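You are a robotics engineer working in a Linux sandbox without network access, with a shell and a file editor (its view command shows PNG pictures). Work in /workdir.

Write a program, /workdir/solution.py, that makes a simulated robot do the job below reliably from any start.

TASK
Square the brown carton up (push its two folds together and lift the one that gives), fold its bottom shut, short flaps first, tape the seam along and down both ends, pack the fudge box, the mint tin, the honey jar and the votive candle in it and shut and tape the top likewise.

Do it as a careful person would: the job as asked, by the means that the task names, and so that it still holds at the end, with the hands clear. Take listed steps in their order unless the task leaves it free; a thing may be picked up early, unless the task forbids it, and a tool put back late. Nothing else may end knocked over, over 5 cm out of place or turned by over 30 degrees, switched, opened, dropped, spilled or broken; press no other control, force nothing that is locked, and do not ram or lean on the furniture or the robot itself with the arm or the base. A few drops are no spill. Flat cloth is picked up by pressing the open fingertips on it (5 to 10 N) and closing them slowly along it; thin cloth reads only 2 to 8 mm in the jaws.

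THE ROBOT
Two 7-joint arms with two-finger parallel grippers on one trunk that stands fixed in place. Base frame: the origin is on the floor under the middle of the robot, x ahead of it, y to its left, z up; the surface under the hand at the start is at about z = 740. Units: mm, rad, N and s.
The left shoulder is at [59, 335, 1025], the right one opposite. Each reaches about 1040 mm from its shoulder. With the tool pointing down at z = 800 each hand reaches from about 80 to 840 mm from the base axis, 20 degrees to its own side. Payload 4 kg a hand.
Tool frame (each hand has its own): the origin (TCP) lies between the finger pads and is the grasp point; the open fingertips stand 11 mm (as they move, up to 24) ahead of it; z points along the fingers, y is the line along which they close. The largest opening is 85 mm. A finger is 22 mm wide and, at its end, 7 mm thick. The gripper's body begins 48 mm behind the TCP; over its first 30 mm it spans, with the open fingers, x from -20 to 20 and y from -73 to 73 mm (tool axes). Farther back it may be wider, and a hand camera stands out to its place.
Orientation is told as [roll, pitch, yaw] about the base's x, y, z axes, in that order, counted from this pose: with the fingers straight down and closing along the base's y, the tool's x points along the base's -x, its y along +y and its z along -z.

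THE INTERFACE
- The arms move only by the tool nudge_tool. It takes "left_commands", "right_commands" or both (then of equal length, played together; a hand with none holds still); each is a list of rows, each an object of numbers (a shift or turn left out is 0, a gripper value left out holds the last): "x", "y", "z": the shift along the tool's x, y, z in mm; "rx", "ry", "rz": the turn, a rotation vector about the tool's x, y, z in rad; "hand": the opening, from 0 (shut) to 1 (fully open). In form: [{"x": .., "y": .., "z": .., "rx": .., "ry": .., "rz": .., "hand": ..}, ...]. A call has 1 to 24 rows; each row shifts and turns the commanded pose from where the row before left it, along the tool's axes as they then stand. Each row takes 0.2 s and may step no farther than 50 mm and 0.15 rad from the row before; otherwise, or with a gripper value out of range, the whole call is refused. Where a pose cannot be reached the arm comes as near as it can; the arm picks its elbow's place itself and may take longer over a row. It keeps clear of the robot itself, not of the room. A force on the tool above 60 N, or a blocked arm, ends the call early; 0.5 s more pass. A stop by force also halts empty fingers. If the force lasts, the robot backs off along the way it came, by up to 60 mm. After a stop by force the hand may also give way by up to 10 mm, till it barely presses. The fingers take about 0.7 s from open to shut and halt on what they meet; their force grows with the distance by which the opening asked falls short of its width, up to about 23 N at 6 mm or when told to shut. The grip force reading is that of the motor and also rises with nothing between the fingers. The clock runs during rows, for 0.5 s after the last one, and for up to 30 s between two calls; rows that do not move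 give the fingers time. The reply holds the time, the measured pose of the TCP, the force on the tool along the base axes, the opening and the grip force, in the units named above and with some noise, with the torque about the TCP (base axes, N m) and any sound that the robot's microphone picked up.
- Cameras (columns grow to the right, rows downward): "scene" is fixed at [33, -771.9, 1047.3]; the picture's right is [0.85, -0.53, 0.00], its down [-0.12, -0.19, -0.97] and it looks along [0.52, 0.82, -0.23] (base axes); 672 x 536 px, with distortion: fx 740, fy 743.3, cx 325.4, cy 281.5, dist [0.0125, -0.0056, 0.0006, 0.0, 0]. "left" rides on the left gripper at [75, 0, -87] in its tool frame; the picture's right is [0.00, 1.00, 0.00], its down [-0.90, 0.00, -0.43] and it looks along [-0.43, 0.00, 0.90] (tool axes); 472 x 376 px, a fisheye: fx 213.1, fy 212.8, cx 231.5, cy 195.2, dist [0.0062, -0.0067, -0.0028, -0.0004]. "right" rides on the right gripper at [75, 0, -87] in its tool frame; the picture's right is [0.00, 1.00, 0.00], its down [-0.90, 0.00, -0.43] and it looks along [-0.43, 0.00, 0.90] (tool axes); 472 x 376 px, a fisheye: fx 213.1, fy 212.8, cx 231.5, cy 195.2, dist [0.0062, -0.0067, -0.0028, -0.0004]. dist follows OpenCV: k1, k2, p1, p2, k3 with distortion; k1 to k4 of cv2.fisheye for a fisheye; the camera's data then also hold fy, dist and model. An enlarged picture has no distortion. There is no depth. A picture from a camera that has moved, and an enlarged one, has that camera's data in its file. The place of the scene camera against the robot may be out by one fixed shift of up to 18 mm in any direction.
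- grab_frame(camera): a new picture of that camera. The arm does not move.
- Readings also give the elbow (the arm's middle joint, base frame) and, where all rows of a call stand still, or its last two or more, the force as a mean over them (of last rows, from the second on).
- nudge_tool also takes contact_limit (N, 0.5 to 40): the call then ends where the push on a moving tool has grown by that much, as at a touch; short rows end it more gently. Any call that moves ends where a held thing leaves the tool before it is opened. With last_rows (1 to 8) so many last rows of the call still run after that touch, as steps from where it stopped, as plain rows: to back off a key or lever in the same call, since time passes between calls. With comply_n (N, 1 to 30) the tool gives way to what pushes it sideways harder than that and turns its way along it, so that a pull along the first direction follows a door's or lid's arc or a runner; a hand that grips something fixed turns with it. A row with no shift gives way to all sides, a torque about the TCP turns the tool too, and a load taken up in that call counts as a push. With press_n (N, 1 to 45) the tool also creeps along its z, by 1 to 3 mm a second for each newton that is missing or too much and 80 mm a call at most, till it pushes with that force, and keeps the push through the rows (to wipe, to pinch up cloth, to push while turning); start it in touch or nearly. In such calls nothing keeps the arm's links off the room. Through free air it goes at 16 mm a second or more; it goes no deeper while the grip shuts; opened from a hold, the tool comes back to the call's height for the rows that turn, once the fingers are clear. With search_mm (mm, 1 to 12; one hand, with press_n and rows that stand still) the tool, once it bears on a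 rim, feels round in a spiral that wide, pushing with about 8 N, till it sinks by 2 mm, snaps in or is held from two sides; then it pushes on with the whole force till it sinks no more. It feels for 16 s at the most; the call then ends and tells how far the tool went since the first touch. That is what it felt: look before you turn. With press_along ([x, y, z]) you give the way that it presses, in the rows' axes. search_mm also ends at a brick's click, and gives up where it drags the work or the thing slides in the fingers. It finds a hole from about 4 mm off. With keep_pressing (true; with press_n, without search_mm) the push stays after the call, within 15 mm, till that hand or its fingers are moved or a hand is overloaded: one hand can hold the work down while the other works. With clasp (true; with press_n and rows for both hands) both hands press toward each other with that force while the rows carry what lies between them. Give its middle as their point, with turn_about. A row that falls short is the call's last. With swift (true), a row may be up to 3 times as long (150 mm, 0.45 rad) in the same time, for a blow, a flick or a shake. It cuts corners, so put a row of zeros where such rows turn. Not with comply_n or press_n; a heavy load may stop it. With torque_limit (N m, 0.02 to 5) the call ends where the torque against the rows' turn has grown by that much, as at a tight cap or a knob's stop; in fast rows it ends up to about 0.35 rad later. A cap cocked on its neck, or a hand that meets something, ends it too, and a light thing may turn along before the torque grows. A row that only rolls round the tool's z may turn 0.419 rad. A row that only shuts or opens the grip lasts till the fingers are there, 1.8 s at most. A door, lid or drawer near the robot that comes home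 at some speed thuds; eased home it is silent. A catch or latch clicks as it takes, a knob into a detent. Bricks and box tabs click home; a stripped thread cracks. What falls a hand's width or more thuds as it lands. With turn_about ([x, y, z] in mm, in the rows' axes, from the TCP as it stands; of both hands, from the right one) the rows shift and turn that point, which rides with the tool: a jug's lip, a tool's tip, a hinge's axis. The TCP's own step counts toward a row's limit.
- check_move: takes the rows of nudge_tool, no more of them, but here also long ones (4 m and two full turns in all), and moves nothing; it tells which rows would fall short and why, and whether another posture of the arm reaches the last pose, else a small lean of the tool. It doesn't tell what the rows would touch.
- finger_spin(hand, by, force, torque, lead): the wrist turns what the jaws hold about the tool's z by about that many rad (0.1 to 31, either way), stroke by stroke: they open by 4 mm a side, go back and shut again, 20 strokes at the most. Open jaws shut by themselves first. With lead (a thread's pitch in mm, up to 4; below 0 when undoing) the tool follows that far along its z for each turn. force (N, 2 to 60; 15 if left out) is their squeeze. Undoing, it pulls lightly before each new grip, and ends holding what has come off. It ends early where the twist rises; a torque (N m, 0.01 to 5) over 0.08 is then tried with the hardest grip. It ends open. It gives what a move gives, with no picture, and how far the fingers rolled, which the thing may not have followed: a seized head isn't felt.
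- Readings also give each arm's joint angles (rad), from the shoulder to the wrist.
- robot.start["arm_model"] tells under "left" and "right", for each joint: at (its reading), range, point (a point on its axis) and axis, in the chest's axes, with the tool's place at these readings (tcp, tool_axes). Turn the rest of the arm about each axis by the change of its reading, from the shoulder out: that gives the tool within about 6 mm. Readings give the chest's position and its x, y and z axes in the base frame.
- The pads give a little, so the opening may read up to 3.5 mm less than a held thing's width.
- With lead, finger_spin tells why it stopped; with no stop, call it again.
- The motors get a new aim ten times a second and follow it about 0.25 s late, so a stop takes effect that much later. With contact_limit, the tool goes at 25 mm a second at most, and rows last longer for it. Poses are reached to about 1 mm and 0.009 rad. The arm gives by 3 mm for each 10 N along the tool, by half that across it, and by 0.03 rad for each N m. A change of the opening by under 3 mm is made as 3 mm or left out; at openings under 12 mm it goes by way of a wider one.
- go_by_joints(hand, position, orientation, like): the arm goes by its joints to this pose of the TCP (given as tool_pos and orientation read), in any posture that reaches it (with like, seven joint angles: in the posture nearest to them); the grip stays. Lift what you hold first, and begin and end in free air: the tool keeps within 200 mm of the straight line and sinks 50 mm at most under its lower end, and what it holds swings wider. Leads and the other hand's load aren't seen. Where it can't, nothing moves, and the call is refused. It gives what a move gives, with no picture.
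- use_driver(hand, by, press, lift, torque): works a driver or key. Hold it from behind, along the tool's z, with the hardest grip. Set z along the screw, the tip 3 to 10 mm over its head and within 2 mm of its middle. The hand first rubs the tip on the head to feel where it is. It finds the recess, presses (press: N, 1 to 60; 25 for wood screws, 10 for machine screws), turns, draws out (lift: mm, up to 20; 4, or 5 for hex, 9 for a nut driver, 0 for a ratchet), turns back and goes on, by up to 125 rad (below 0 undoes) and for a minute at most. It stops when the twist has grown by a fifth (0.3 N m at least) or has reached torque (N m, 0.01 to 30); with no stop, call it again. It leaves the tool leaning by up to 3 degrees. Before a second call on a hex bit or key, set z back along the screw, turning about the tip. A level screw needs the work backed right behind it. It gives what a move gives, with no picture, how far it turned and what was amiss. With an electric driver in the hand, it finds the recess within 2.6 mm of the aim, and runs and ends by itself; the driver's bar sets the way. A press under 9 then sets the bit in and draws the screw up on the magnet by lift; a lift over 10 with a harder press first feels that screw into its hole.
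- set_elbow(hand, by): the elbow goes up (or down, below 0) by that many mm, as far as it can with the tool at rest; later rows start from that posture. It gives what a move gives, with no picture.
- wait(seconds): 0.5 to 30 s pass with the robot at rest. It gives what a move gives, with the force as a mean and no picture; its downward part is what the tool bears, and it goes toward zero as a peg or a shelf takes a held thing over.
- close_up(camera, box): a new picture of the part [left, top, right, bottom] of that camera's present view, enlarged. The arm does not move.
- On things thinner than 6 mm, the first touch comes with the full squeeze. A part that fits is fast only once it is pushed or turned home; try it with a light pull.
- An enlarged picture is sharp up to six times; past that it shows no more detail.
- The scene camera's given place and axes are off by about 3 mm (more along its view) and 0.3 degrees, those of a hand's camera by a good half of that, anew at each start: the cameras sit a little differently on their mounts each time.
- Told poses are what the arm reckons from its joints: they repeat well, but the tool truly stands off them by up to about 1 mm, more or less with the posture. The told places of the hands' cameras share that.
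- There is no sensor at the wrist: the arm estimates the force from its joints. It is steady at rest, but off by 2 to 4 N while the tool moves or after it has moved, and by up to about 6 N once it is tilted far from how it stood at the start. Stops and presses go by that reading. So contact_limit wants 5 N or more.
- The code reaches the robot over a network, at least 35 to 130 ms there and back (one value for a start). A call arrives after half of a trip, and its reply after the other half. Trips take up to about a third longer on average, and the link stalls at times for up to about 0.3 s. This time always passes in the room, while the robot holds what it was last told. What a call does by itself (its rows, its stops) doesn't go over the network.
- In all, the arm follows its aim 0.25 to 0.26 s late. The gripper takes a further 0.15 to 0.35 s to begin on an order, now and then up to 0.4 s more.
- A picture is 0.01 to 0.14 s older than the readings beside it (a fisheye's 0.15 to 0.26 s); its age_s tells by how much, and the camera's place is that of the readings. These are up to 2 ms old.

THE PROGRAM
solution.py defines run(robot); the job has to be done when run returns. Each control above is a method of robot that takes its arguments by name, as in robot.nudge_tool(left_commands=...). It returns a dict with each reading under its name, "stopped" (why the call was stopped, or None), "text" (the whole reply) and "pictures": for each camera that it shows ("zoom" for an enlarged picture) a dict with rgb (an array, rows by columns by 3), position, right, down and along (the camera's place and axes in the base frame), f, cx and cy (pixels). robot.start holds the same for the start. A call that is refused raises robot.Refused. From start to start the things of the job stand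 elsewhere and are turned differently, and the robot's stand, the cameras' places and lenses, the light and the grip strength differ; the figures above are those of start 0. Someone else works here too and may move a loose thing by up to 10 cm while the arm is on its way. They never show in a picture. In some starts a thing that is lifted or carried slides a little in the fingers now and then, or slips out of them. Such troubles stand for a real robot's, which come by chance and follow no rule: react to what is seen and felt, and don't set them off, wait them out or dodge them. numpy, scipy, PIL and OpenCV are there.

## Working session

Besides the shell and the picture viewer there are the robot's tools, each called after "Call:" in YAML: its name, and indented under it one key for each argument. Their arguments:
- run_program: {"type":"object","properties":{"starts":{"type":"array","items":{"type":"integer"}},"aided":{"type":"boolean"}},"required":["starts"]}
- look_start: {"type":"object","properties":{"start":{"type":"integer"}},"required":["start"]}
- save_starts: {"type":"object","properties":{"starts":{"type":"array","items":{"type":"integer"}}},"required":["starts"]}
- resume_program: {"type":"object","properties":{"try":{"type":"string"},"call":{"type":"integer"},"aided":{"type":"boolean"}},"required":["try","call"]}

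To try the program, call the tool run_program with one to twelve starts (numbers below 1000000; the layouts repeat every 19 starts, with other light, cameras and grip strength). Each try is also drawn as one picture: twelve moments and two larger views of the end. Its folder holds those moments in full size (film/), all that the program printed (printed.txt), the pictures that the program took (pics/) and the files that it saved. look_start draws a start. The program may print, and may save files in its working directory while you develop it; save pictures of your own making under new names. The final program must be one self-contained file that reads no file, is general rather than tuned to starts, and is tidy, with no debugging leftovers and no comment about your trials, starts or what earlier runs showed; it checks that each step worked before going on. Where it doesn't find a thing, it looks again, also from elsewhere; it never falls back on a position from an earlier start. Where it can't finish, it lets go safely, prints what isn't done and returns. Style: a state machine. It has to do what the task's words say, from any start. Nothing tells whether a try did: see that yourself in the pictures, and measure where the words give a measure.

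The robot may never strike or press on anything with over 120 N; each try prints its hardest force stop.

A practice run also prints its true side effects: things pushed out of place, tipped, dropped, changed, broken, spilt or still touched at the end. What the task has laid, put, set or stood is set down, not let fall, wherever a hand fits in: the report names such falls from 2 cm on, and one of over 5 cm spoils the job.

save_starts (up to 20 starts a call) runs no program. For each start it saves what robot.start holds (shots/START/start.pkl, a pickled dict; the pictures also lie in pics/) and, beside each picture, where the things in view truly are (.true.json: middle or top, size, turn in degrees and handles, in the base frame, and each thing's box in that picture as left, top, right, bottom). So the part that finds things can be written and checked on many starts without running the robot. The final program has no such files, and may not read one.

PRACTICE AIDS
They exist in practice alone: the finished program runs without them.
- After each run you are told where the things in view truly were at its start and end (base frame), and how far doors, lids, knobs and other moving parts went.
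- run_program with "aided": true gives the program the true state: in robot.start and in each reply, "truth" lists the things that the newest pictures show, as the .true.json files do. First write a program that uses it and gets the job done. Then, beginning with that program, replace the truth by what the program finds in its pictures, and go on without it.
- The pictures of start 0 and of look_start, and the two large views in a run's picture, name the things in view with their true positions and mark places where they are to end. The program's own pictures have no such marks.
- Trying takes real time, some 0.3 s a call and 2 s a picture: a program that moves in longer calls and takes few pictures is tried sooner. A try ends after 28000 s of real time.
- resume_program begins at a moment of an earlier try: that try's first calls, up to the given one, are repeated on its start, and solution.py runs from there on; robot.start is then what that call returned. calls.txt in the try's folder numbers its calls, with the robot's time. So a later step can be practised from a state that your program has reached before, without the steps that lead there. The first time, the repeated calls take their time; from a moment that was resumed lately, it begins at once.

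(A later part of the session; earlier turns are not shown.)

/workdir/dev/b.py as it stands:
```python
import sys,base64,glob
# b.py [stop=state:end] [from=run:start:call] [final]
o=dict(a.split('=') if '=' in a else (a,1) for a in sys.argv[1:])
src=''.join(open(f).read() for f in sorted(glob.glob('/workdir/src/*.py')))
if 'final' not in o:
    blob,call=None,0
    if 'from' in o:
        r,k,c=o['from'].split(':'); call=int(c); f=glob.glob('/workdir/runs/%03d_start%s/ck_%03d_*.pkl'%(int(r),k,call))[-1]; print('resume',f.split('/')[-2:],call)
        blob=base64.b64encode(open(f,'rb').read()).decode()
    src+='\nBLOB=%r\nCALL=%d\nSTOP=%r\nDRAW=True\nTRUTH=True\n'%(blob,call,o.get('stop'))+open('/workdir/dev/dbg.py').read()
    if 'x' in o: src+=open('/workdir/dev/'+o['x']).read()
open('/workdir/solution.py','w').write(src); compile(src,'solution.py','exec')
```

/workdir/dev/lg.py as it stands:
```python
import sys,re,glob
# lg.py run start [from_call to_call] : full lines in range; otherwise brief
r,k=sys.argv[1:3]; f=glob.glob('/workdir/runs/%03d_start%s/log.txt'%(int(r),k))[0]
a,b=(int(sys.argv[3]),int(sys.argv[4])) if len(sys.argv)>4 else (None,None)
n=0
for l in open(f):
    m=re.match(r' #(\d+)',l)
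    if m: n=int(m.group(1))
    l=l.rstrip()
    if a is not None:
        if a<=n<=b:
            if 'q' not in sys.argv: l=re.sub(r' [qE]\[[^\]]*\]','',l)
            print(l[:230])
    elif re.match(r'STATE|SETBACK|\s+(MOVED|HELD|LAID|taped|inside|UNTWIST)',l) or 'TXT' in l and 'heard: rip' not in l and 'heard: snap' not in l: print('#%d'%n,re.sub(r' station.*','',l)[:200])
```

```bash
cd /workdir; python3 dev/lg.py 58 25 86 125 | grep -v "fit gun_shape" | cut -c1-200
```

```text
 #87 pic right C(442 -198 866) y4 t90 bb=50 fb=51 lb=90 rw=87
STATE topple_gun bottom call 87 carton [ 442.3 -197.7    3.7] station [ 440. -200.    0.]
 #88 t168 topple_gun:1301  R F[1 -0 1] e[0 1 -0] g85 C(442 -198 866) y4 t90 bb=50 fb=51 lb=90 rb=91 rw=87
 #89 t169 topple_gun:1301  R F[-1 0 1] e[-0 0 0] g85 C(442 -198 866) y4 t90 bb=50 fb=51 lb=90 rb=91 rw=87
 #90 t172 feel_down:1329  R F[1 -0 0] e[0 -0 -1] g85 C(442 -198 866) y4 t90 bb=50 fb=51 lb=90 rb=91 rw=87
 #91 t174 topple_gun:1303  R F[1 0 0] e[0 -0 -0] g54 C(442 -198 866) y4 t90 bb=50 fb=51 lb=90 rb=91 rw=87
    MOVED green tape gun [ 443. -611.  786.] [ 436. -570.  799.] yaw 15.0 tilt 42
 #93 t178 topple_gun:1304  R F[0 -1 -2] e[0 0 -1] g54 C(442 -198 866) y4 t90 bb=50 lb=90 rb=91 rw=87
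    MOVED green tape gun [ 436. -570.  799.] [ 432. -562.  786.] yaw 19.0 tilt 39
 #94 t179 topple_gun:1305  R F[0 1 2] e[-0 0 -0] g85 C(442 -198 866) y4 t90 bb=50 lb=90 rb=91 rw=87
    MOVED green tape gun [ 432. -562.  786.] [ 429. -551.  769.] yaw 22.0 tilt 0
 #96 t182 topple_gun:1306  R F[-0 0 3] e[0 1 0] g85 C(442 -198 866) y4 t90 bb=50 fb=51 rb=91 rw=87
 #97 t184 topple_gun:1307  R F[1 1 -0] e[-0 -1 1] g85 C(442 -198 866) y4 t90 bb=50 fb=51 lb=90 rb=91 rw=87
STATE spot_gun bottom call 97 carton [ 442.3 -197.7    3.7] station [ 440. -200.    0.]
 #98 t186 spot_gun:1265  L F[0 -0 1] e[0 -0 -0] g85 R F[1 0 -0] e[-0 0 -0] g55 C(442 -198 866) y4 t90 bb=50 fb=51 lb=90 rb=91 rw=87
 #100 pic right C(442 -198 866) y4 t90 bb=50 fb=51 lb=90 rb=91 rw=87
 #101 t190 spot_gun:1265  L F[-0 0 1] e[0 -0 -0] g85 R F[2 -0 -0] e[-0 -0 1] g55 C(442 -198 866) y4 t90 bb=50 fb=51 lb=90 rb=91 rw=87
 #103 pic right C(442 -198 866) y4 t90 bb=50 fb=51 lb=90 rb=91 rw=87
STATE tape bottom call 103 carton [ 442.3 -197.7    3.7] station [ 440. -200.    0.]
 #104 t192 take_gun:1342  R F[1 1 -0] e[0 -0 0] g55 C(442 -198 866) y4 t90 bb=50 fb=51 lb=90 rb=91 rw=87
 #105 t197 feel_down:1329  R F[1 0 0] e[-0 1 -0] g55 C(442 -198 866) y4 t90 bb=50 fb=51 lb=90 rb=91 rw=87
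 #107 pic right C(442 -198 866) y4 t90 bb=50 fb=51 lb=90 rb=91 rw=87
 #108 t201 feel_down:1329  R F[-1 -1 -1] e[-0 0 -1] g55 C(442 -198 866) y4 t90 bb=50 fb=51 lb=90 rb=91 rw=87
 #110 pic right C(442 -198 866) y4 t90 bb=50 fb=51 lb=90 rb=91 rw=87
 #111 t204 shut_on_gun:1334  R F[-0 -1 -1] e[0 0 -0] g22 C(442 -198 866) y4 t90 bb=50 fb=51 lb=90 rb=91 rw=87
    HELD green tape gun [-67.3  17.1   9.2] tilt 2
 #113 t208 take_gun:1349  R F[0 -0 -5] e[1 -0 0] g22 C(442 -198 866) y4 t90 bb=50 fb=51 lb=90 rb=91 rw=87
    HELD green tape gun [-68.4  17.   15.6] tilt 7
 #114 t209 take_gun:1350  R F[0 -1 -4] e[0 -0 -0] g22 C(442 -198 866) y4 t90 bb=50 fb=51 lb=90 rb=91 rw=87
 #115 t212 tip_gun:1359  R F[-1 0 -4] e[2 -0 -0] g22 C(442 -198 866) y4 t90 bb=50 fb=51 lb=90 rb=91 rw=87
 #116 t215 tip_gun:1360  L F[0 0 -1] e[1 0 0] g0 C(442 -198 866) y4 t90 bb=50 fb=51 lb=90 rb=91 rw=87
    HELD green tape gun [-56.9  16.7  58.6] tilt 47
 #117 t218 tip_gun:1361  L F[-0 4 6] e[2 2 3] g0 C(442 -198 866) y4 t90 bb=50 fb=51 lb=90 rb=91 rw=87
 #118 t219 tip_gun:1362  L F[0 0 -1] e[2 1 -1] g0 C(442 -198 866) y4 t90 bb=50 fb=51 lb=90 rb=91 rw=87
 #119 t223 tip_gun:1363  R F[1 -0 -5] e[2 -1 0] g22 C(442 -198 866) y4 t90 bb=50 fb=51 lb=90 rb=91 rw=87
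 #120 t225 measure_gun:1393  L F[-1 0 -0] e[2 0 -1] g85 R F[-2 2 -3] e[0 -1 -1] g22 C(442 -198 866) y4 t90 bb=50 fb=51 lb=90 rb=91 rw=87
 #122 pic left C(442 -198 866) y4 t90 bb=50 fb=51 lb=90 rb=91 rw=87
   fit held_gun_shape [-58.   17.4  62.7  45.6] s0.69 d [0.5 0.8 0.5 0.1]
 #123 t231 lay_tape:1435  L F[1 -1 -1] e[-0 0 0] g75 R F[1 1 -3] e[-1 -0 -0] g22 C(442 -198 866) y4 t90 bb=50 fb=51 lb=90 rb=91 rw=87
 #124 t235 lay_tape:1438  L F[-1 2 14] e[1 -0 11] g26 C(442 -198 866) y4 t90 bb=90 fb=90 lb=90 rb=91 rw=87
 #125 t236 lay_tape:1442  R F[-1 0 1] e[1 1 0] g22 C(442 -198 866) y4 t90 bb=90 fb=90 lb=90 rb=91 rw=87
```

```bash
cd /workdir; cp -r src src_058; python3 dev/b.py
```

```text
(no output)
```

Call:
run_program:
  starts: [38,39,40,41,42,43,44,45,46,47,48,49]
  aided: true

```text
start 38: the program ran to its end; ended at 610 s after 311 calls; force stops 0; side effects: none; picture: runs/059_start38/film.png
truly, at the start (base frame, mm): brown carton middle [431.0, -118.0, 742.0], turned -86.0 degrees; fudge box middle [534.0, 71.0, 755.0], turned -25.0 degrees; brown carton inside top [386.0, -121.0, 818.0], turned -86.0 degrees; mint tin middle [408.0, 101.0, 752.0], turned 139.0 degrees; honey jar middle [459.0, 184.0, 761.0], turned -97.0 degrees; votive candle middle [539.0, 175.0, 759.0], turned -90.0 degrees; brown carton back wall middle [442.0, -268.0, 751.0], turned to 178.0 degrees (shut 90.0, open 0.0); brown carton back top flap middle [530.0, -261.0, 751.0], turned to 0.0 degrees (shut 90.0, open 0.0); brown carton right wall middle [444.0, -303.0, 744.0], turned to 2.0 degrees (shut 90.0, open 0.0); brown carton right top flap middle [529.0, -296.0, 744.0], turned to -0.0 degrees (shut 90.0, open 0.0); brown carton back bottom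 flap middle [353.0, -274.0, 751.0], turned to 0.0 degrees (shut 90.0, open 0.0); brown carton right bottom flap middle [360.0, -309.0, 744.0], turned to -0.0 degrees (shut 90.0, open 0.0); brown carton front top flap middle [519.0, -112.0, 742.0], turned to 0.0 degrees (shut 90.0, open 0.0); brown carton left wall middle [428.0, -83.0, 748.0], turned to 2.0 degrees (shut 90.0, open 0.0); brown carton left top flap middle [513.0, -77.0, 748.0], turned to 0.0 degrees (shut 90.0, open 0.0); brown carton front bottom flap middle [342.0, -125.0, 742.0], turned to 0.0 degrees (shut 90.0, open 0.0)
truly, at the end (base frame, mm): brown carton middle [523.0, -191.0, 792.0], turned -88.0 degrees; green tape gun middle [540.0, -509.0, 769.0], turned 37.0 degrees; brown carton right top flap middle [448.0, -271.0, 839.0], turned to 90.7 degrees (shut 90.0, open 0.0); brown carton left top flap middle [445.0, -123.0, 837.0], turned to 93.0 degrees (shut 90.0, open 0.0); brown carton left wall middle [442.0, -85.0, 792.0], turned to 87.4 degrees (shut 90.0, open 0.0); brown carton right wall middle [451.0, -309.0, 792.0], turned to 87.4 degrees (shut 90.0, open 0.0); brown carton back top flap middle [408.0, -202.0, 843.0], turned to 90.2 degrees (shut 90.0, open 0.0); brown carton front top flap middle [485.0, -192.0, 843.0], turned to 90.4 degrees (shut 90.0, open 0.0); brown carton back wall middle [370.0, -203.0, 792.0], turned to 92.6 degrees (shut 90.0, open 0.0)
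truly, parts that move: brown carton back wall turns from 90 (shut) to 0 (open) degrees: 178 at the start, 45 to 178 on the way, 92.6 at the end; brown carton back top flap turns from 90 (shut) to 0 (open) degrees: 0 at the start, 0 to 90.4 on the way, 90.2 at the end; brown carton right wall turns from 90 (shut) to 0 (open) degrees: 2 at the start, 2 to 135 on the way, 87.4 at the end; brown carton right top flap turns from 90 (shut) to 0 (open) degrees: -0 at the start, -0 to 150.6 on the way, 90.7 at the end; brown carton back bottom flap turns from 90 (shut) to 0 (open) degrees: 0 at the start, 0 to 90.4 on the way, 90 at the end; brown carton right bottom flap turns from 90 (shut) to 0 (open) degrees: -0 at the start, -0 to 152 on the way, 89.7 at the end; brown carton front top flap turns from 90 (shut) to 0 (open) degrees: 0 at the start, -1.1 to 90.4 on the way, 90.4 at the end; brown carton left wall turns from 90 (shut) to 0 (open) degrees: 2 at the start, 2 to 135 on the way, 87.4 at the end
The carton is packed and taped.

start 39: the program ran to its end; ended at 636 s after 341 calls; force stops 0; side effects: none; picture: runs/059_start39/film.png
truly, at the start (base frame, mm): brown carton middle [387.0, -66.0, 742.0], turned -114.0 degrees; fudge box middle [497.0, 124.0, 755.0], turned 94.0 degrees; brown carton inside top [347.0, -48.0, 818.0], turned -114.0 degrees; mint tin middle [487.0, 236.0, 752.0], turned 107.0 degrees; honey jar middle [610.0, 76.0, 761.0], turned 104.0 degrees; votive candle middle [394.0, 161.0, 759.0], turned -100.0 degrees; brown carton front top flap middle [469.0, -102.0, 742.0], turned to 0.0 degrees (shut 90.0, open 0.0); brown carton left top flap middle [479.0, -69.0, 748.0], turned to 0.0 degrees (shut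 90.0, open 0.0); brown carton back top flap middle [408.0, -239.0, 751.0], turned to 0.0 degrees (shut 90.0, open 0.0); leaflet middle [761.0, -134.0, 873.0], turned -90.0 degrees; brown carton left wall middle [402.0, -34.0, 748.0], turned to 2.0 degrees (shut 90.0, open 0.0); brown carton back wall middle [326.0, -203.0, 751.0], turned to 178.0 degrees (shut 90.0, open 0.0); brown carton left bottom flap middle [324.0, 0.0, 748.0], turned to 0.0 degrees (shut 90.0, open 0.0); brown carton front bottom flap middle [306.0, -30.0, 742.0], turned to 0.0 degrees (shut 90.0, open 0.0); brown carton back bottom flap middle [245.0, -167.0, 751.0], turned to 0.0 degrees (shut 90.0, open 0.0); brown carton right bottom flap middle [235.0, -201.0, 744.0], turned to -0.0 degrees (shut 90.0, open 0.0)
truly, at the end (base frame, mm): brown carton middle [527.0, -192.0, 792.0], turned -90.0 degrees; green tape gun middle [426.0, -511.0, 769.0], turned 10.0 degrees; brown carton right top flap middle [449.0, -269.0, 839.0], turned to 90.6 degrees (shut 90.0, open 0.0); brown carton left top flap middle [452.0, -122.0, 838.0], turned to 91.9 degrees (shut 90.0, open 0.0); brown carton right wall middle [450.0, -307.0, 792.0], turned to 87.4 degrees (shut 90.0, open 0.0); brown carton left wall middle [450.0, -84.0, 792.0], turned to 87.4 degrees (shut 90.0, open 0.0); brown carton back top flap middle [411.0, -199.0, 843.0], turned to 90.2 degrees (shut 90.0, open 0.0); brown carton front top flap middle [489.0, -192.0, 843.0], turned to 90.3 degrees (shut 90.0, open 0.0)
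truly, parts that move: brown carton front top flap turns from 90 (shut) to 0 (open) degrees: 0 at the start, -1.5 to 90.4 on the way, 90.3 at the end; brown carton left top flap turns from 90 (shut) to 0 (open) degrees: 0 at the start, 0 to 152.7 on the way, 91.9 at the end; brown carton back top flap turns from 90 (shut) to 0 (open) degrees: 0 at the start, 0 to 90.3 on the way, 90.2 at the end; brown carton left wall turns from 90 (shut) to 0 (open) degrees: 2 at the start, 2 to 135 on the way, 87.4 at the end; brown carton back wall turns from 90 (shut) to 0 (open) degrees: 178 at the start, 45 to 178 on the way, 92.6 at the end; brown carton left bottom flap turns from 90 (shut) to 0 (open) degrees: 0 at the start, 0 to 150.6 on the way, 89.7 at the end; brown carton front bottom flap turns from 90 (shut) to 0 (open) degrees: 0 at the start, 0 to 90.3 on the way, 90 at the end; brown carton back bottom flap turns from 90 (shut) to 0 (open) degrees: 0 at the start, 0 to 90.4 on the way, 90 at the end
pack (top): the mint tin has been moved
The carton is packed and taped.

start 40: the program ran to its end; ended at 675 s after 382 calls; force stops 0; side effects: none; picture: runs/059_start40/film.png
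truly, at the start (base frame, mm): brown carton middle [543.0, -250.0, 742.0], turned -78.0 degrees; fudge box middle [636.0, 8.0, 755.0], turned -19.0 degrees; brown carton inside top [499.0, -259.0, 818.0], turned -78.0 degrees; mint tin middle [429.0, 150.0, 752.0], turned -139.0 degrees; honey jar middle [517.0, -81.0, 761.0], turned -180.0 degrees; votive candle middle [418.0, -17.0, 759.0], turned 120.0 degrees; brown carton back bottom flap middle [487.0, -415.0, 751.0], turned to 0.0 degrees (shut 90.0, open 0.0); brown carton right bottom flap middle [498.0, -449.0, 744.0], turned to -0.0 degrees (shut 90.0, open 0.0); brown carton back wall middle [574.0, -397.0, 751.0], turned to 178.0 degrees (shut 90.0, open 0.0); brown carton right wall middle [581.0, -431.0, 744.0], turned to 2.0 degrees (shut 90.0, open 0.0); brown carton front bottom flap middle [456.0, -269.0, 742.0], turned to 0.0 degrees (shut 90.0, open 0.0); brown carton left bottom flap middle [453.0, -233.0, 748.0], turned to 0.0 degrees (shut 90.0, open 0.0); brown carton back top flap middle [661.0, -378.0, 751.0], turned to 0.0 degrees (shut 90.0, open 0.0); brown carton left wall middle [536.0, -216.0, 748.0], turned to 2.0 degrees (shut 90.0, open 0.0); brown carton right top flap middle [664.0, -414.0, 744.0], turned to -0.0 degrees (shut 90.0, open 0.0); green tape gun middle [466.0, -649.0, 769.0], turned -3.0 degrees
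truly, at the end (base frame, mm): brown carton middle [498.0, -278.0, 792.0], turned -91.0 degrees; fudge box middle [723.0, 39.0, 755.0], turned -20.0 degrees; brown carton inside top [421.0, -277.0, 748.0], turned -91.0 degrees; mint tin middle [429.0, 150.0, 752.0], turned -139.0 degrees; honey jar middle [517.0, -81.0, 761.0], turned -180.0 degrees; votive candle middle [418.0, -17.0, 759.0], turned 120.0 degrees; brown carton right top flap middle [419.0, -392.0, 877.0], turned to 0.1 degrees (shut 90.0, open 0.0); marker pen middle [870.0, 200.0, 749.0], turned -58.0 degrees; brown carton back top flap middle [345.0, -282.0, 881.0], turned to 1.2 degrees (shut 90.0, open 0.0); leaflet middle [796.0, -278.0, 873.0], turned -77.0 degrees; brown carton right wall middle [419.0, -392.0, 792.0], turned to 87.4 degrees (shut 90.0, open 0.0); brown carton left top flap middle [423.0, -168.0, 877.0], turned to 0.0 degrees (shut 90.0, open 0.0); green tape gun middle [474.0, -653.0, 769.0], turned -1.0 degrees; brown carton front top flap middle [498.0, -278.0, 881.0], turned to -0.0 degrees (shut 90.0, open 0.0); brown carton left wall middle [423.0, -168.0, 792.0], turned to 87.4 degrees (shut 90.0, open 0.0); brown carton back wall middle [344.0, -282.0, 792.0], turned to 92.6 degrees (shut 90.0, open 0.0)
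truly, parts that move: brown carton back bottom flap turns from 90 (shut) to 0 (open) degrees: 0 at the start, 0 to 90.4 on the way, 90.3 at the end; brown carton right bottom flap turns from 90 (shut) to 0 (open) degrees: -0 at the start, -0 to 152.3 on the way, 90 at the end; brown carton back wall turns from 90 (shut) to 0 (open) degrees: 178 at the start, 45 to 178 on the way, 92.6 at the end; brown carton right wall turns from 90 (shut) to 0 (open) degrees: 2 at the start, 2 to 135 on the way, 87.4 at the end; brown carton front bottom flap turns from 90 (shut) to 0 (open) degrees: 0 at the start, 0 to 90.4 on the way, 90.3 at the end; brown carton left bottom flap turns from 90 (shut) to 0 (open) degrees: 0 at the start, 0 to 152.4 on the way, 90 at the end; brown carton back top flap turns from 90 (shut) to 0 (open) degrees: 0 at the start, 0 to 2.5 on the way, 1.2 at the end; brown carton left wall turns from 90 (shut) to 0 (open) degrees: 2 at the start, 2 to 135 on the way, 87.4 at the end
tape (bottom): the tape gun slipped out of the right hand
spot_gun (bottom): the tape gun does not lie where it did
pack (top): left hand out of reach, approached as far as the arm can: row 11 (row 11: joint 7 at its end (1 is at the shoulder); short by 11.0 mm and 0.122 rad)
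pack (top): left hand out of reach, approached as far as the arm can: row 11 (row 11: joint 7 at its end (1 is at the shoulder); short by 9.0 mm and 0.105 rad)
pack (top): the fudge box has been moved
pack (top): left hand out of reach, approached as far as the arm can: row 11 (row 11: joint 7 at its end (1 is at the shoulder); short by 9.0 mm and 0.087 rad)
pack (top): left hand out of reach, approached as far as the arm can: row 11 (row 11: joint 7 at its end (1 is at the shoulder); short by 9.0 mm and 0.105 rad)
pack (top): left hand out of reach, approached as far as the arm can: row 11 (row 11: joint 7 at its end (1 is at the shoulder); short by 10.0 mm and 0.105 rad)
pack (top): left hand out of reach, approached as far as the arm can: row 11 (row 11: joint 7 at its end (1 is at the shoulder); short by 9.0 mm and 0.105 rad)
Not done: pack the fudge box, pack the mint tin, pack the honey jar, pack the votive candle, fold the top shut, tape the top

start 41: the program ran to its end; ended at 629 s after 323 calls; force stops 0; side effects: none; picture: runs/059_start41/film.png
truly, at the start (base frame, mm): brown carton middle [392.0, -100.0, 742.0], turned -86.0 degrees; fudge box middle [490.0, 198.0, 755.0], turned 110.0 degrees; brown carton inside top [348.0, -103.0, 818.0], turned -86.0 degrees; mint tin middle [384.0, 156.0, 752.0], turned -149.0 degrees; honey jar middle [376.0, 245.0, 761.0], turned 41.0 degrees; votive candle middle [620.0, 64.0, 759.0], turned -145.0 degrees; brown carton back top flap middle [492.0, -242.0, 751.0], turned to 0.0 degrees (shut 90.0, open 0.0); brown carton back wall middle [403.0, -249.0, 751.0], turned to 178.0 degrees (shut 90.0, open 0.0); brown carton back bottom flap middle [315.0, -256.0, 751.0], turned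 to 0.0 degrees (shut 90.0, open 0.0); brown carton front top flap middle [481.0, -93.0, 742.0], turned to 0.0 degrees (shut 90.0, open 0.0); brown carton left top flap middle [474.0, -58.0, 748.0], turned to 0.0 degrees (shut 90.0, open 0.0); brown carton left wall middle [389.0, -64.0, 748.0], turned to 2.0 degrees (shut 90.0, open 0.0); brown carton front bottom flap middle [303.0, -106.0, 742.0], turned to 0.0 degrees (shut 90.0, open 0.0); brown carton left bottom flap middle [305.0, -71.0, 748.0], turned to 0.0 degrees (shut 90.0, open 0.0); green tape gun middle [556.0, -507.0, 769.0], turned 3.0 degrees; leaflet middle [817.0, -114.0, 873.0], turned -91.0 degrees
truly, at the end (base frame, mm): brown carton middle [527.0, -194.0, 792.0], turned -90.0 degrees; green tape gun middle [560.0, -503.0, 769.0], turned 5.0 degrees; brown carton left top flap middle [452.0, -124.0, 839.0], turned to 90.6 degrees (shut 90.0, open 0.0); brown carton right top flap middle [449.0, -271.0, 839.0], turned to 90.7 degrees (shut 90.0, open 0.0); brown carton left wall middle [450.0, -86.0, 792.0], turned to 87.5 degrees (shut 90.0, open 0.0); brown carton right wall middle [451.0, -309.0, 792.0], turned to 87.5 degrees (shut 90.0, open 0.0); brown carton back top flap middle [412.0, -201.0, 843.0], turned to 90.2 degrees (shut 90.0, open 0.0); brown carton front top flap middle [489.0, -194.0, 843.0], turned to 90.3 degrees (shut 90.0, open 0.0)
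truly, parts that move: brown carton back top flap turns from 90 (shut) to 0 (open) degrees: 0 at the start, 0 to 90.3 on the way, 90.2 at the end; brown carton back wall turns from 90 (shut) to 0 (open) degrees: 178 at the start, 45 to 178 on the way, 92.5 at the end; brown carton back bottom flap turns from 90 (shut) to 0 (open) degrees: 0 at the start, 0 to 90.4 on the way, 90 at the end; brown carton front top flap turns from 90 (shut) to 0 (open) degrees: 0 at the start, -1.5 to 90.3 on the way, 90.3 at the end; brown carton left top flap turns from 90 (shut) to 0 (open) degrees: 0 at the start, 0 to 150.6 on the way, 90.6 at the end; brown carton left wall turns from 90 (shut) to 0 (open) degrees: 2 at the start, 2 to 135 on the way, 87.5 at the end; brown carton front bottom flap turns from 90 (shut) to 0 (open) degrees: 0 at the start, 0 to 90.4 on the way, 90 at the end; brown carton left bottom flap turns from 90 (shut) to 0 (open) degrees: 0 at the start, 0 to 151.4 on the way, 89.7 at the end
The carton is packed and taped.

start 42: the program ran to its end; ended at 708 s after 335 calls; force stops 0; side effects: none; picture: runs/059_start42/film.png
truly, at the start (base frame, mm): brown carton middle [374.0, -35.0, 742.0], turned -92.0 degrees; fudge box middle [603.0, 212.0, 755.0], turned 156.0 degrees; brown carton inside top [330.0, -34.0, 818.0], turned -92.0 degrees; mint tin middle [361.0, 169.0, 752.0], turned -12.0 degrees; honey jar middle [269.0, 194.0, 761.0], turned -107.0 degrees; votive candle middle [381.0, 281.0, 759.0], turned 18.0 degrees; brown carton back top flap middle [458.0, -188.0, 751.0], turned to 0.0 degrees (shut 90.0, open 0.0); brown carton back wall middle [369.0, -185.0, 751.0], turned to 178.0 degrees (shut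 90.0, open 0.0); brown carton front top flap middle [463.0, -38.0, 742.0], turned to 0.0 degrees (shut 90.0, open 0.0); leaflet middle [671.0, -88.0, 873.0], turned -92.0 degrees; brown carton left top flap middle [460.0, -3.0, 748.0], turned to 0.0 degrees (shut 90.0, open 0.0); brown carton left wall middle [375.0, 0.0, 748.0], turned to 2.0 degrees (shut 90.0, open 0.0); brown carton back bottom flap middle [281.0, -182.0, 751.0], turned to 0.0 degrees (shut 90.0, open 0.0); brown carton front bottom flap middle [286.0, -32.0, 742.0], turned to 0.0 degrees (shut 90.0, open 0.0); brown carton left bottom flap middle [291.0, 3.0, 748.0], turned to 0.0 degrees (shut 90.0, open 0.0); green tape gun middle [415.0, -397.0, 769.0], turned -4.0 degrees
truly, at the end (base frame, mm): brown carton middle [473.0, -154.0, 792.0], turned -89.0 degrees; green tape gun middle [434.0, -396.0, 769.0], turned -2.0 degrees; brown carton right top flap middle [396.0, -232.0, 839.0], turned to 90.7 degrees (shut 90.0, open 0.0); brown carton left top flap middle [397.0, -85.0, 838.0], turned to 91.8 degrees (shut 90.0, open 0.0); brown carton right wall middle [398.0, -270.0, 792.0], turned to 87.4 degrees (shut 90.0, open 0.0); brown carton left wall middle [395.0, -47.0, 792.0], turned to 87.4 degrees (shut 90.0, open 0.0); brown carton back top flap middle [358.0, -162.0, 843.0], turned to 90.2 degrees (shut 90.0, open 0.0); brown carton front top flap middle [435.0, -155.0, 843.0], turned to 90.3 degrees (shut 90.0, open 0.0)
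truly, parts that move: brown carton back top flap turns from 90 (shut) to 0 (open) degrees: 0 at the start, 0 to 90.4 on the way, 90.2 at the end; brown carton back wall turns from 90 (shut) to 0 (open) degrees: 178 at the start, 45 to 178 on the way, 92.6 at the end; brown carton front top flap turns from 90 (shut) to 0 (open) degrees: 0 at the start, -1.2 to 90.4 on the way, 90.3 at the end; brown carton left top flap turns from 90 (shut) to 0 (open) degrees: 0 at the start, 0 to 152.4 on the way, 91.8 at the end; brown carton left wall turns from 90 (shut) to 0 (open) degrees: 2 at the start, 2 to 135 on the way, 87.4 at the end; brown carton back bottom flap turns from 90 (shut) to 0 (open) degrees: 0 at the start, 0 to 90.3 on the way, 90 at the end; brown carton front bottom flap turns from 90 (shut) to 0 (open) degrees: 0 at the start, 0 to 90.4 on the way, 90 at the end; brown carton left bottom flap turns from 90 (shut) to 0 (open) degrees: 0 at the start, 0 to 151.8 on the way, 89.7 at the end
The carton is packed and taped.

start 43: the program ran to its end; ended at 425 s after 240 calls; force stops 0; side effects: none; picture: runs/059_start43/film.png
truly, at the start (base frame, mm): brown carton middle [417.0, -267.0, 742.0], turned -86.0 degrees; fudge box middle [464.0, -42.0, 755.0], turned 66.0 degrees; brown carton inside top [372.0, -270.0, 818.0], turned -86.0 degrees; mint tin middle [452.0, 122.0, 752.0], turned -136.0 degrees; honey jar middle [294.0, -90.0, 761.0], turned 102.0 degrees; votive candle middle [295.0, 16.0, 759.0], turned 15.0 degrees; green tape gun middle [454.0, -636.0, 769.0], turned 5.0 degrees; brown carton right wall middle [430.0, -452.0, 744.0], turned to 2.0 degrees (shut 90.0, open 0.0); brown carton right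 top flap middle [514.0, -446.0, 744.0], turned to -0.0 degrees (shut 90.0, open 0.0); brown carton back wall middle [427.0, -417.0, 751.0], turned to 178.0 degrees (shut 90.0, open 0.0); brown carton back top flap middle [516.0, -411.0, 751.0], turned to 0.0 degrees (shut 90.0, open 0.0); brown carton right bottom flap middle [345.0, -458.0, 744.0], turned to -0.0 degrees (shut 90.0, open 0.0); brown carton back bottom flap middle [339.0, -423.0, 751.0], turned to 0.0 degrees (shut 90.0, open 0.0); leaflet middle [748.0, -205.0, 873.0], turned -80.0 degrees; brown carton left top flap middle [499.0, -226.0, 748.0], turned to 0.0 degrees (shut 90.0, open 0.0); brown carton front top flap middle [505.0, -261.0, 742.0], turned to 0.0 degrees (shut 90.0, open 0.0)
truly, at the end (base frame, mm): brown carton middle [373.0, -250.0, 866.0], turned -86.0 degrees; fudge box middle [464.0, -42.0, 755.0], turned 66.0 degrees; brown carton inside top [450.0, -244.0, 911.0], turned -86.0 degrees; mint tin middle [452.0, 122.0, 752.0], turned -136.0 degrees; honey jar middle [294.0, -90.0, 761.0], turned 102.0 degrees; votive candle middle [295.0, 16.0, 759.0], turned 15.0 degrees; green tape gun middle [575.0, -621.0, 769.0], turned 141.0 degrees; brown carton left wall middle [442.0, -136.0, 866.0], turned to 87.4 degrees (shut 90.0, open 0.0); brown carton left bottom flap middle [443.0, -174.0, 913.0], turned to 91.0 degrees (shut 90.0, open 0.0); brown carton right wall middle [458.0, -359.0, 866.0], turned to 87.4 degrees (shut 90.0, open 0.0); brown carton left top flap middle [442.0, -136.0, 782.0], turned to 0.0 degrees (shut 90.0, open 0.0); brown carton right bottom flap middle [456.0, -321.0, 912.0], turned to 92.3 degrees (shut 90.0, open 0.0); brown carton front bottom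 flap middle [411.0, -247.0, 917.0], turned to 90.3 degrees (shut 90.0, open 0.0); brown carton back bottom flap middle [489.0, -248.0, 917.0], turned to 90.4 degrees (shut 90.0, open 0.0); bundle of envelopes middle [870.0, -770.0, 747.0], turned -98.0 degrees; brown carton right top flap middle [457.0, -359.0, 782.0], turned to -0.0 degrees (shut 90.0, open 0.0)
truly, parts that move: brown carton right wall turns from 90 (shut) to 0 (open) degrees: 2 at the start, 2 to 135 on the way, 87.4 at the end; brown carton right top flap turns from 90 (shut) to 0 (open) degrees: -0 at the start, -0 to -0 on the way, -0 at the end; brown carton back wall turns from 90 (shut) to 0 (open) degrees: 178 at the start, 45 to 178 on the way, 92.6 at the end; brown carton back top flap turns from 90 (shut) to 0 (open) degrees: 0 at the start, 0 to 2.5 on the way, 1.9 at the end; brown carton right bottom flap turns from 90 (shut) to 0 (open) degrees: -0 at the start, -0 to 153.2 on the way, 92.3 at the end; brown carton back bottom flap turns from 90 (shut) to 0 (open) degrees: 0 at the start, 0 to 90.4 on the way, 90.4 at the end; brown carton left top flap turns from 90 (shut) to 0 (open) degrees: 0 at the start, 0 to 0 on the way, 0 at the end; brown carton front top flap turns from 90 (shut) to 0 (open) degrees: 0 at the start, -0.1 to 1.5 on the way, -0.1 at the end
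tape (bottom): the tape gun slipped out of the right hand
spot_gun (bottom): the tape gun does not lie where it did
tape (bottom): the tape gun has been moved
spot_gun (bottom): the tape gun does not lie where it did
tape (bottom): the tape gun has been moved
tape (bottom): the tape gun has been moved
tape (bottom): the tape gun has been moved
tape (bottom): the tape gun has been moved
tape (bottom): the tape gun has been moved
tape (bottom): the tape gun has been moved
Not done: turn the carton over, pack the fudge box, pack the mint tin, pack the honey jar, pack the votive candle, fold the top shut, tape the top

start 44: the program ran to its end; ended at 754 s after 398 calls; force stops 0; side effects: none; picture: runs/059_start44/film.png
truly, at the start (base frame, mm): brown carton middle [435.0, -125.0, 742.0], turned -90.0 degrees; fudge box middle [465.0, 105.0, 755.0], turned -111.0 degrees; brown carton inside top [390.0, -125.0, 818.0], turned -90.0 degrees; mint tin middle [608.0, -8.0, 752.0], turned -43.0 degrees; honey jar middle [637.0, 164.0, 761.0], turned -59.0 degrees; votive candle middle [367.0, 227.0, 759.0], turned -26.0 degrees; brown carton back top flap middle [524.0, -275.0, 751.0], turned to 0.0 degrees (shut 90.0, open 0.0); brown carton right top flap middle [520.0, -310.0, 744.0], turned to -0.0 degrees (shut 90.0, open 0.0); brown carton back wall middle [435.0, -275.0, 751.0], turned to 178.0 degrees (shut 90.0, open 0.0); brown carton right wall middle [435.0, -310.0, 744.0], turned to 2.0 degrees (shut 90.0, open 0.0); leaflet middle [779.0, -200.0, 873.0], turned -90.0 degrees; brown carton right bottom flap middle [350.0, -310.0, 744.0], turned to -0.0 degrees (shut 90.0, open 0.0); brown carton back bottom flap middle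 [346.0, -275.0, 751.0], turned to 0.0 degrees (shut 90.0, open 0.0); brown carton front top flap middle [524.0, -125.0, 742.0], turned to 0.0 degrees (shut 90.0, open 0.0); green tape gun middle [439.0, -541.0, 769.0], turned 10.0 degrees; brown carton left top flap middle [520.0, -90.0, 748.0], turned to 0.0 degrees (shut 90.0, open 0.0)
truly, at the end (base frame, mm): brown carton middle [530.0, -194.0, 792.0], turned -89.0 degrees; green tape gun middle [460.0, -538.0, 769.0], turned 13.0 degrees; brown carton right top flap middle [454.0, -271.0, 838.0], turned to 91.3 degrees (shut 90.0, open 0.0); brown carton left top flap middle [453.0, -123.0, 838.0], turned to 92.4 degrees (shut 90.0, open 0.0); brown carton right wall middle [455.0, -309.0, 792.0], turned to 88.8 degrees (shut 90.0, open 0.0); brown carton left wall middle [451.0, -85.0, 792.0], turned to 88.8 degrees (shut 90.0, open 0.0); brown carton back top flap middle [415.0, -199.0, 843.0], turned to 90.2 degrees (shut 90.0, open 0.0); brown carton front top flap middle [492.0, -195.0, 843.0], turned to 90.4 degrees (shut 90.0, open 0.0)
truly, parts that move: brown carton back top flap turns from 90 (shut) to 0 (open) degrees: 0 at the start, -0.1 to 90.4 on the way, 90.2 at the end; brown carton right top flap turns from 90 (shut) to 0 (open) degrees: -0 at the start, -0 to 150.5 on the way, 91.3 at the end; brown carton back wall turns from 90 (shut) to 0 (open) degrees: 178 at the start, 45 to 178 on the way, 91.2 at the end; brown carton right wall turns from 90 (shut) to 0 (open) degrees: 2 at the start, 2 to 135 on the way, 88.8 at the end; brown carton right bottom flap turns from 90 (shut) to 0 (open) degrees: -0 at the start, -0 to 152.8 on the way, 89.7 at the end; brown carton back bottom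 flap turns from 90 (shut) to 0 (open) degrees: 0 at the start, 0 to 90.4 on the way, 90 at the end; brown carton front top flap turns from 90 (shut) to 0 (open) degrees: 0 at the start, -1.5 to 90.4 on the way, 90.4 at the end; brown carton left top flap turns from 90 (shut) to 0 (open) degrees: 0 at the start, 0 to 153.6 on the way, 92.4 at the end
tape (bottom): the tape gun slipped out of the right hand
tape (bottom): the tape was not heard to part
check_tape (bottom): the tape does not lie on the seam
The carton is packed and taped.

start 45: the program ran to its end; ended at 633 s after 323 calls; force stops 0; side effects: none; picture: runs/059_start45/film.png
truly, at the start (base frame, mm): brown carton middle [502.0, -146.0, 742.0], turned -113.0 degrees; fudge box middle [540.0, 170.0, 755.0], turned 110.0 degrees; brown carton inside top [461.0, -129.0, 818.0], turned -113.0 degrees; mint tin middle [455.0, 71.0, 752.0], turned -73.0 degrees; honey jar middle [565.0, 45.0, 761.0], turned 3.0 degrees; votive candle middle [656.0, 103.0, 759.0], turned 38.0 degrees; brown carton back wall middle [444.0, -284.0, 751.0], turned to 178.0 degrees (shut 90.0, open 0.0); brown carton back top flap middle [525.0, -319.0, 751.0], turned to 0.0 degrees (shut 90.0, open 0.0); brown carton back bottom flap middle [362.0, -249.0, 751.0], turned to 0.0 degrees (shut 90.0, open 0.0); brown carton right bottom flap middle [352.0, -283.0, 744.0], turned to -0.0 degrees (shut 90.0, open 0.0); brown carton front top flap middle [584.0, -181.0, 742.0], turned to 0.0 degrees (shut 90.0, open 0.0); brown carton left wall middle [516.0, -114.0, 748.0], turned to 2.0 degrees (shut 90.0, open 0.0); brown carton left top flap middle [594.0, -147.0, 748.0], turned to 0.0 degrees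 (shut 90.0, open 0.0); brown carton front bottom flap middle [421.0, -111.0, 742.0], turned to 0.0 degrees (shut 90.0, open 0.0); brown carton left bottom flap middle [438.0, -81.0, 748.0], turned to 0.0 degrees (shut 90.0, open 0.0); leaflet middle [854.0, -205.0, 873.0], turned -88.0 degrees
truly, at the end (base frame, mm): brown carton middle [524.0, -194.0, 792.0], turned -90.0 degrees; brown carton right top flap middle [445.0, -271.0, 839.0], turned to 90.6 degrees (shut 90.0, open 0.0); brown carton right wall middle [446.0, -309.0, 792.0], turned to 87.4 degrees (shut 90.0, open 0.0); green tape gun middle [560.0, -682.0, 769.0], turned 30.0 degrees; brown carton left top flap middle [449.0, -123.0, 838.0], turned to 91.9 degrees (shut 90.0, open 0.0); brown carton left wall middle [447.0, -85.0, 792.0], turned to 87.4 degrees (shut 90.0, open 0.0); brown carton back top flap middle [408.0, -200.0, 843.0], turned to 90.2 degrees (shut 90.0, open 0.0); brown carton front top flap middle [486.0, -194.0, 843.0], turned to 90.4 degrees (shut 90.0, open 0.0); brown carton back wall middle [370.0, -200.0, 792.0], turned to 92.6 degrees (shut 90.0, open 0.0)
truly, parts that move: brown carton back wall turns from 90 (shut) to 0 (open) degrees: 178 at the start, 45 to 178 on the way, 92.6 at the end; brown carton back top flap turns from 90 (shut) to 0 (open) degrees: 0 at the start, 0 to 90.3 on the way, 90.2 at the end; brown carton back bottom flap turns from 90 (shut) to 0 (open) degrees: 0 at the start, 0 to 90.3 on the way, 90 at the end; brown carton right bottom flap turns from 90 (shut) to 0 (open) degrees: -0 at the start, -0 to 151.3 on the way, 89.7 at the end; brown carton front top flap turns from 90 (shut) to 0 (open) degrees: 0 at the start, -0.6 to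 90.4 on the way, 90.4 at the end; brown carton left wall turns from 90 (shut) to 0 (open) degrees: 2 at the start, 2 to 135 on the way, 87.4 at the end; brown carton left top flap turns from 90 (shut) to 0 (open) degrees: 0 at the start, 0 to 152.7 on the way, 91.9 at the end; brown carton front bottom flap turns from 90 (shut) to 0 (open) degrees: 0 at the start, 0 to 90.4 on the way, 90 at the end
The carton is packed and taped.

start 46: the program ran to its end; ended at 671 s after 358 calls; force stops 0; side effects: none; picture: runs/059_start46/film.png
truly, at the start (base frame, mm): brown carton middle [385.0, -75.0, 742.0], turned -90.0 degrees; fudge box middle [570.0, 153.0, 755.0], turned -160.0 degrees; brown carton inside top [340.0, -75.0, 818.0], turned -90.0 degrees; mint tin middle [381.0, 174.0, 752.0], turned -168.0 degrees; honey jar middle [494.0, 275.0, 761.0], turned 158.0 degrees; votive candle middle [243.0, 197.0, 759.0], turned -108.0 degrees; brown carton back top flap middle [474.0, -225.0, 751.0], turned to 0.0 degrees (shut 90.0, open 0.0); leaflet middle [729.0, -150.0, 873.0], turned -90.0 degrees; brown carton front top flap middle [474.0, -75.0, 742.0], turned to 0.0 degrees (shut 90.0, open 0.0); brown carton back wall middle [385.0, -225.0, 751.0], turned to 178.0 degrees (shut 90.0, open 0.0); brown carton left top flap middle [470.0, -40.0, 748.0], turned to 0.0 degrees (shut 90.0, open 0.0); brown carton left wall middle [385.0, -40.0, 748.0], turned to 2.0 degrees (shut 90.0, open 0.0); brown carton back bottom flap middle [296.0, -225.0, 751.0], turned to 0.0 degrees (shut 90.0, open 0.0); brown carton front bottom flap middle [296.0, -75.0, 742.0], turned to 0.0 degrees (shut 90.0, open 0.0); brown carton left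 bottom flap middle [300.0, -40.0, 748.0], turned to 0.0 degrees (shut 90.0, open 0.0); green tape gun middle [389.0, -491.0, 769.0], turned 10.0 degrees
truly, at the end (base frame, mm): brown carton middle [413.0, -133.0, 866.0], turned -62.0 degrees; fudge box middle [570.0, 153.0, 755.0], turned -160.0 degrees; brown carton inside top [481.0, -97.0, 911.0], turned -62.0 degrees; mint tin middle [381.0, 174.0, 752.0], turned -168.0 degrees; honey jar middle [494.0, 275.0, 761.0], turned 158.0 degrees; votive candle middle [243.0, 197.0, 759.0], turned -108.0 degrees; brown carton front bottom flap middle [440.0, -119.0, 941.0], turned to 51.2 degrees (shut 90.0, open 0.0); brown carton right bottom flap middle [518.0, -165.0, 912.0], turned to 91.9 degrees (shut 90.0, open 0.0); brown carton back bottom flap middle [527.0, -81.0, 943.0], turned to 47.8 degrees (shut 90.0, open 0.0); brown carton left bottom flap middle [447.0, -36.0, 913.0], turned to 89.7 degrees (shut 90.0, open 0.0); brown carton right wall middle [535.0, -199.0, 866.0], turned to 87.4 degrees (shut 90.0, open 0.0); brown carton back wall middle [552.0, -68.0, 866.0], turned to 92.6 degrees (shut 90.0, open 0.0); brown carton left wall middle [431.0, -1.0, 866.0], turned to 87.4 degrees (shut 90.0, open 0.0); brown carton front top flap middle [414.0, -133.0, 778.0], turned to 1.1 degrees (shut 90.0, open 0.0); brown carton right top flap middle [534.0, -199.0, 782.0], turned to 0.4 degrees (shut 90.0, open 0.0); green tape gun middle [399.0, -483.0, 769.0], turned 15.0 degrees
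truly, parts that move: brown carton back top flap turns from 90 (shut) to 0 (open) degrees: 0 at the start, 0 to 0.5 on the way, 0.5 at the end; brown carton front top flap turns from 90 (shut) to 0 (open) degrees: 0 at the start, 0 to 5.1 on the way, 1.1 at the end; brown carton back wall turns from 90 (shut) to 0 (open) degrees: 178 at the start, 45 to 178 on the way, 92.6 at the end; brown carton left top flap turns from 90 (shut) to 0 (open) degrees: 0 at the start, 0 to 0 on the way, -0 at the end; brown carton left wall turns from 90 (shut) to 0 (open) degrees: 2 at the start, 2 to 135 on the way, 87.4 at the end; brown carton back bottom flap turns from 90 (shut) to 0 (open) degrees: 0 at the start, 0 to 86.5 on the way, 47.8 at the end; brown carton front bottom flap turns from 90 (shut) to 0 (open) degrees: 0 at the start, 0 to 90.3 on the way, 51.2 at the end; brown carton left bottom flap turns from 90 (shut) to 0 (open) degrees: 0 at the start, 0 to 149.7 on the way, 89.7 at the end
tape (bottom): the tape gun slipped out of the right hand
tape (bottom): the tape gun slipped out of the right hand
spot_gun (bottom): the tape gun does not lie where it did
tape (bottom): the tape gun slipped out of the right hand
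spot_gun (bottom): the tape gun does not lie where it did
tape (bottom): the tape has not taken on the end wall
tape (bottom): the tape has not taken on the end wall
tape (bottom): the tape has not taken on the end wall
tape (bottom): the tape has not taken on the end wall
Not done: tape the bottom, turn the carton over, pack the fudge box, pack the mint tin, pack the honey jar, pack the votive candle, fold the top shut, tape the top

start 47: the program ran to its end; ended at 735 s after 370 calls; force stops 0; side effects: none; picture: runs/059_start47/film.png
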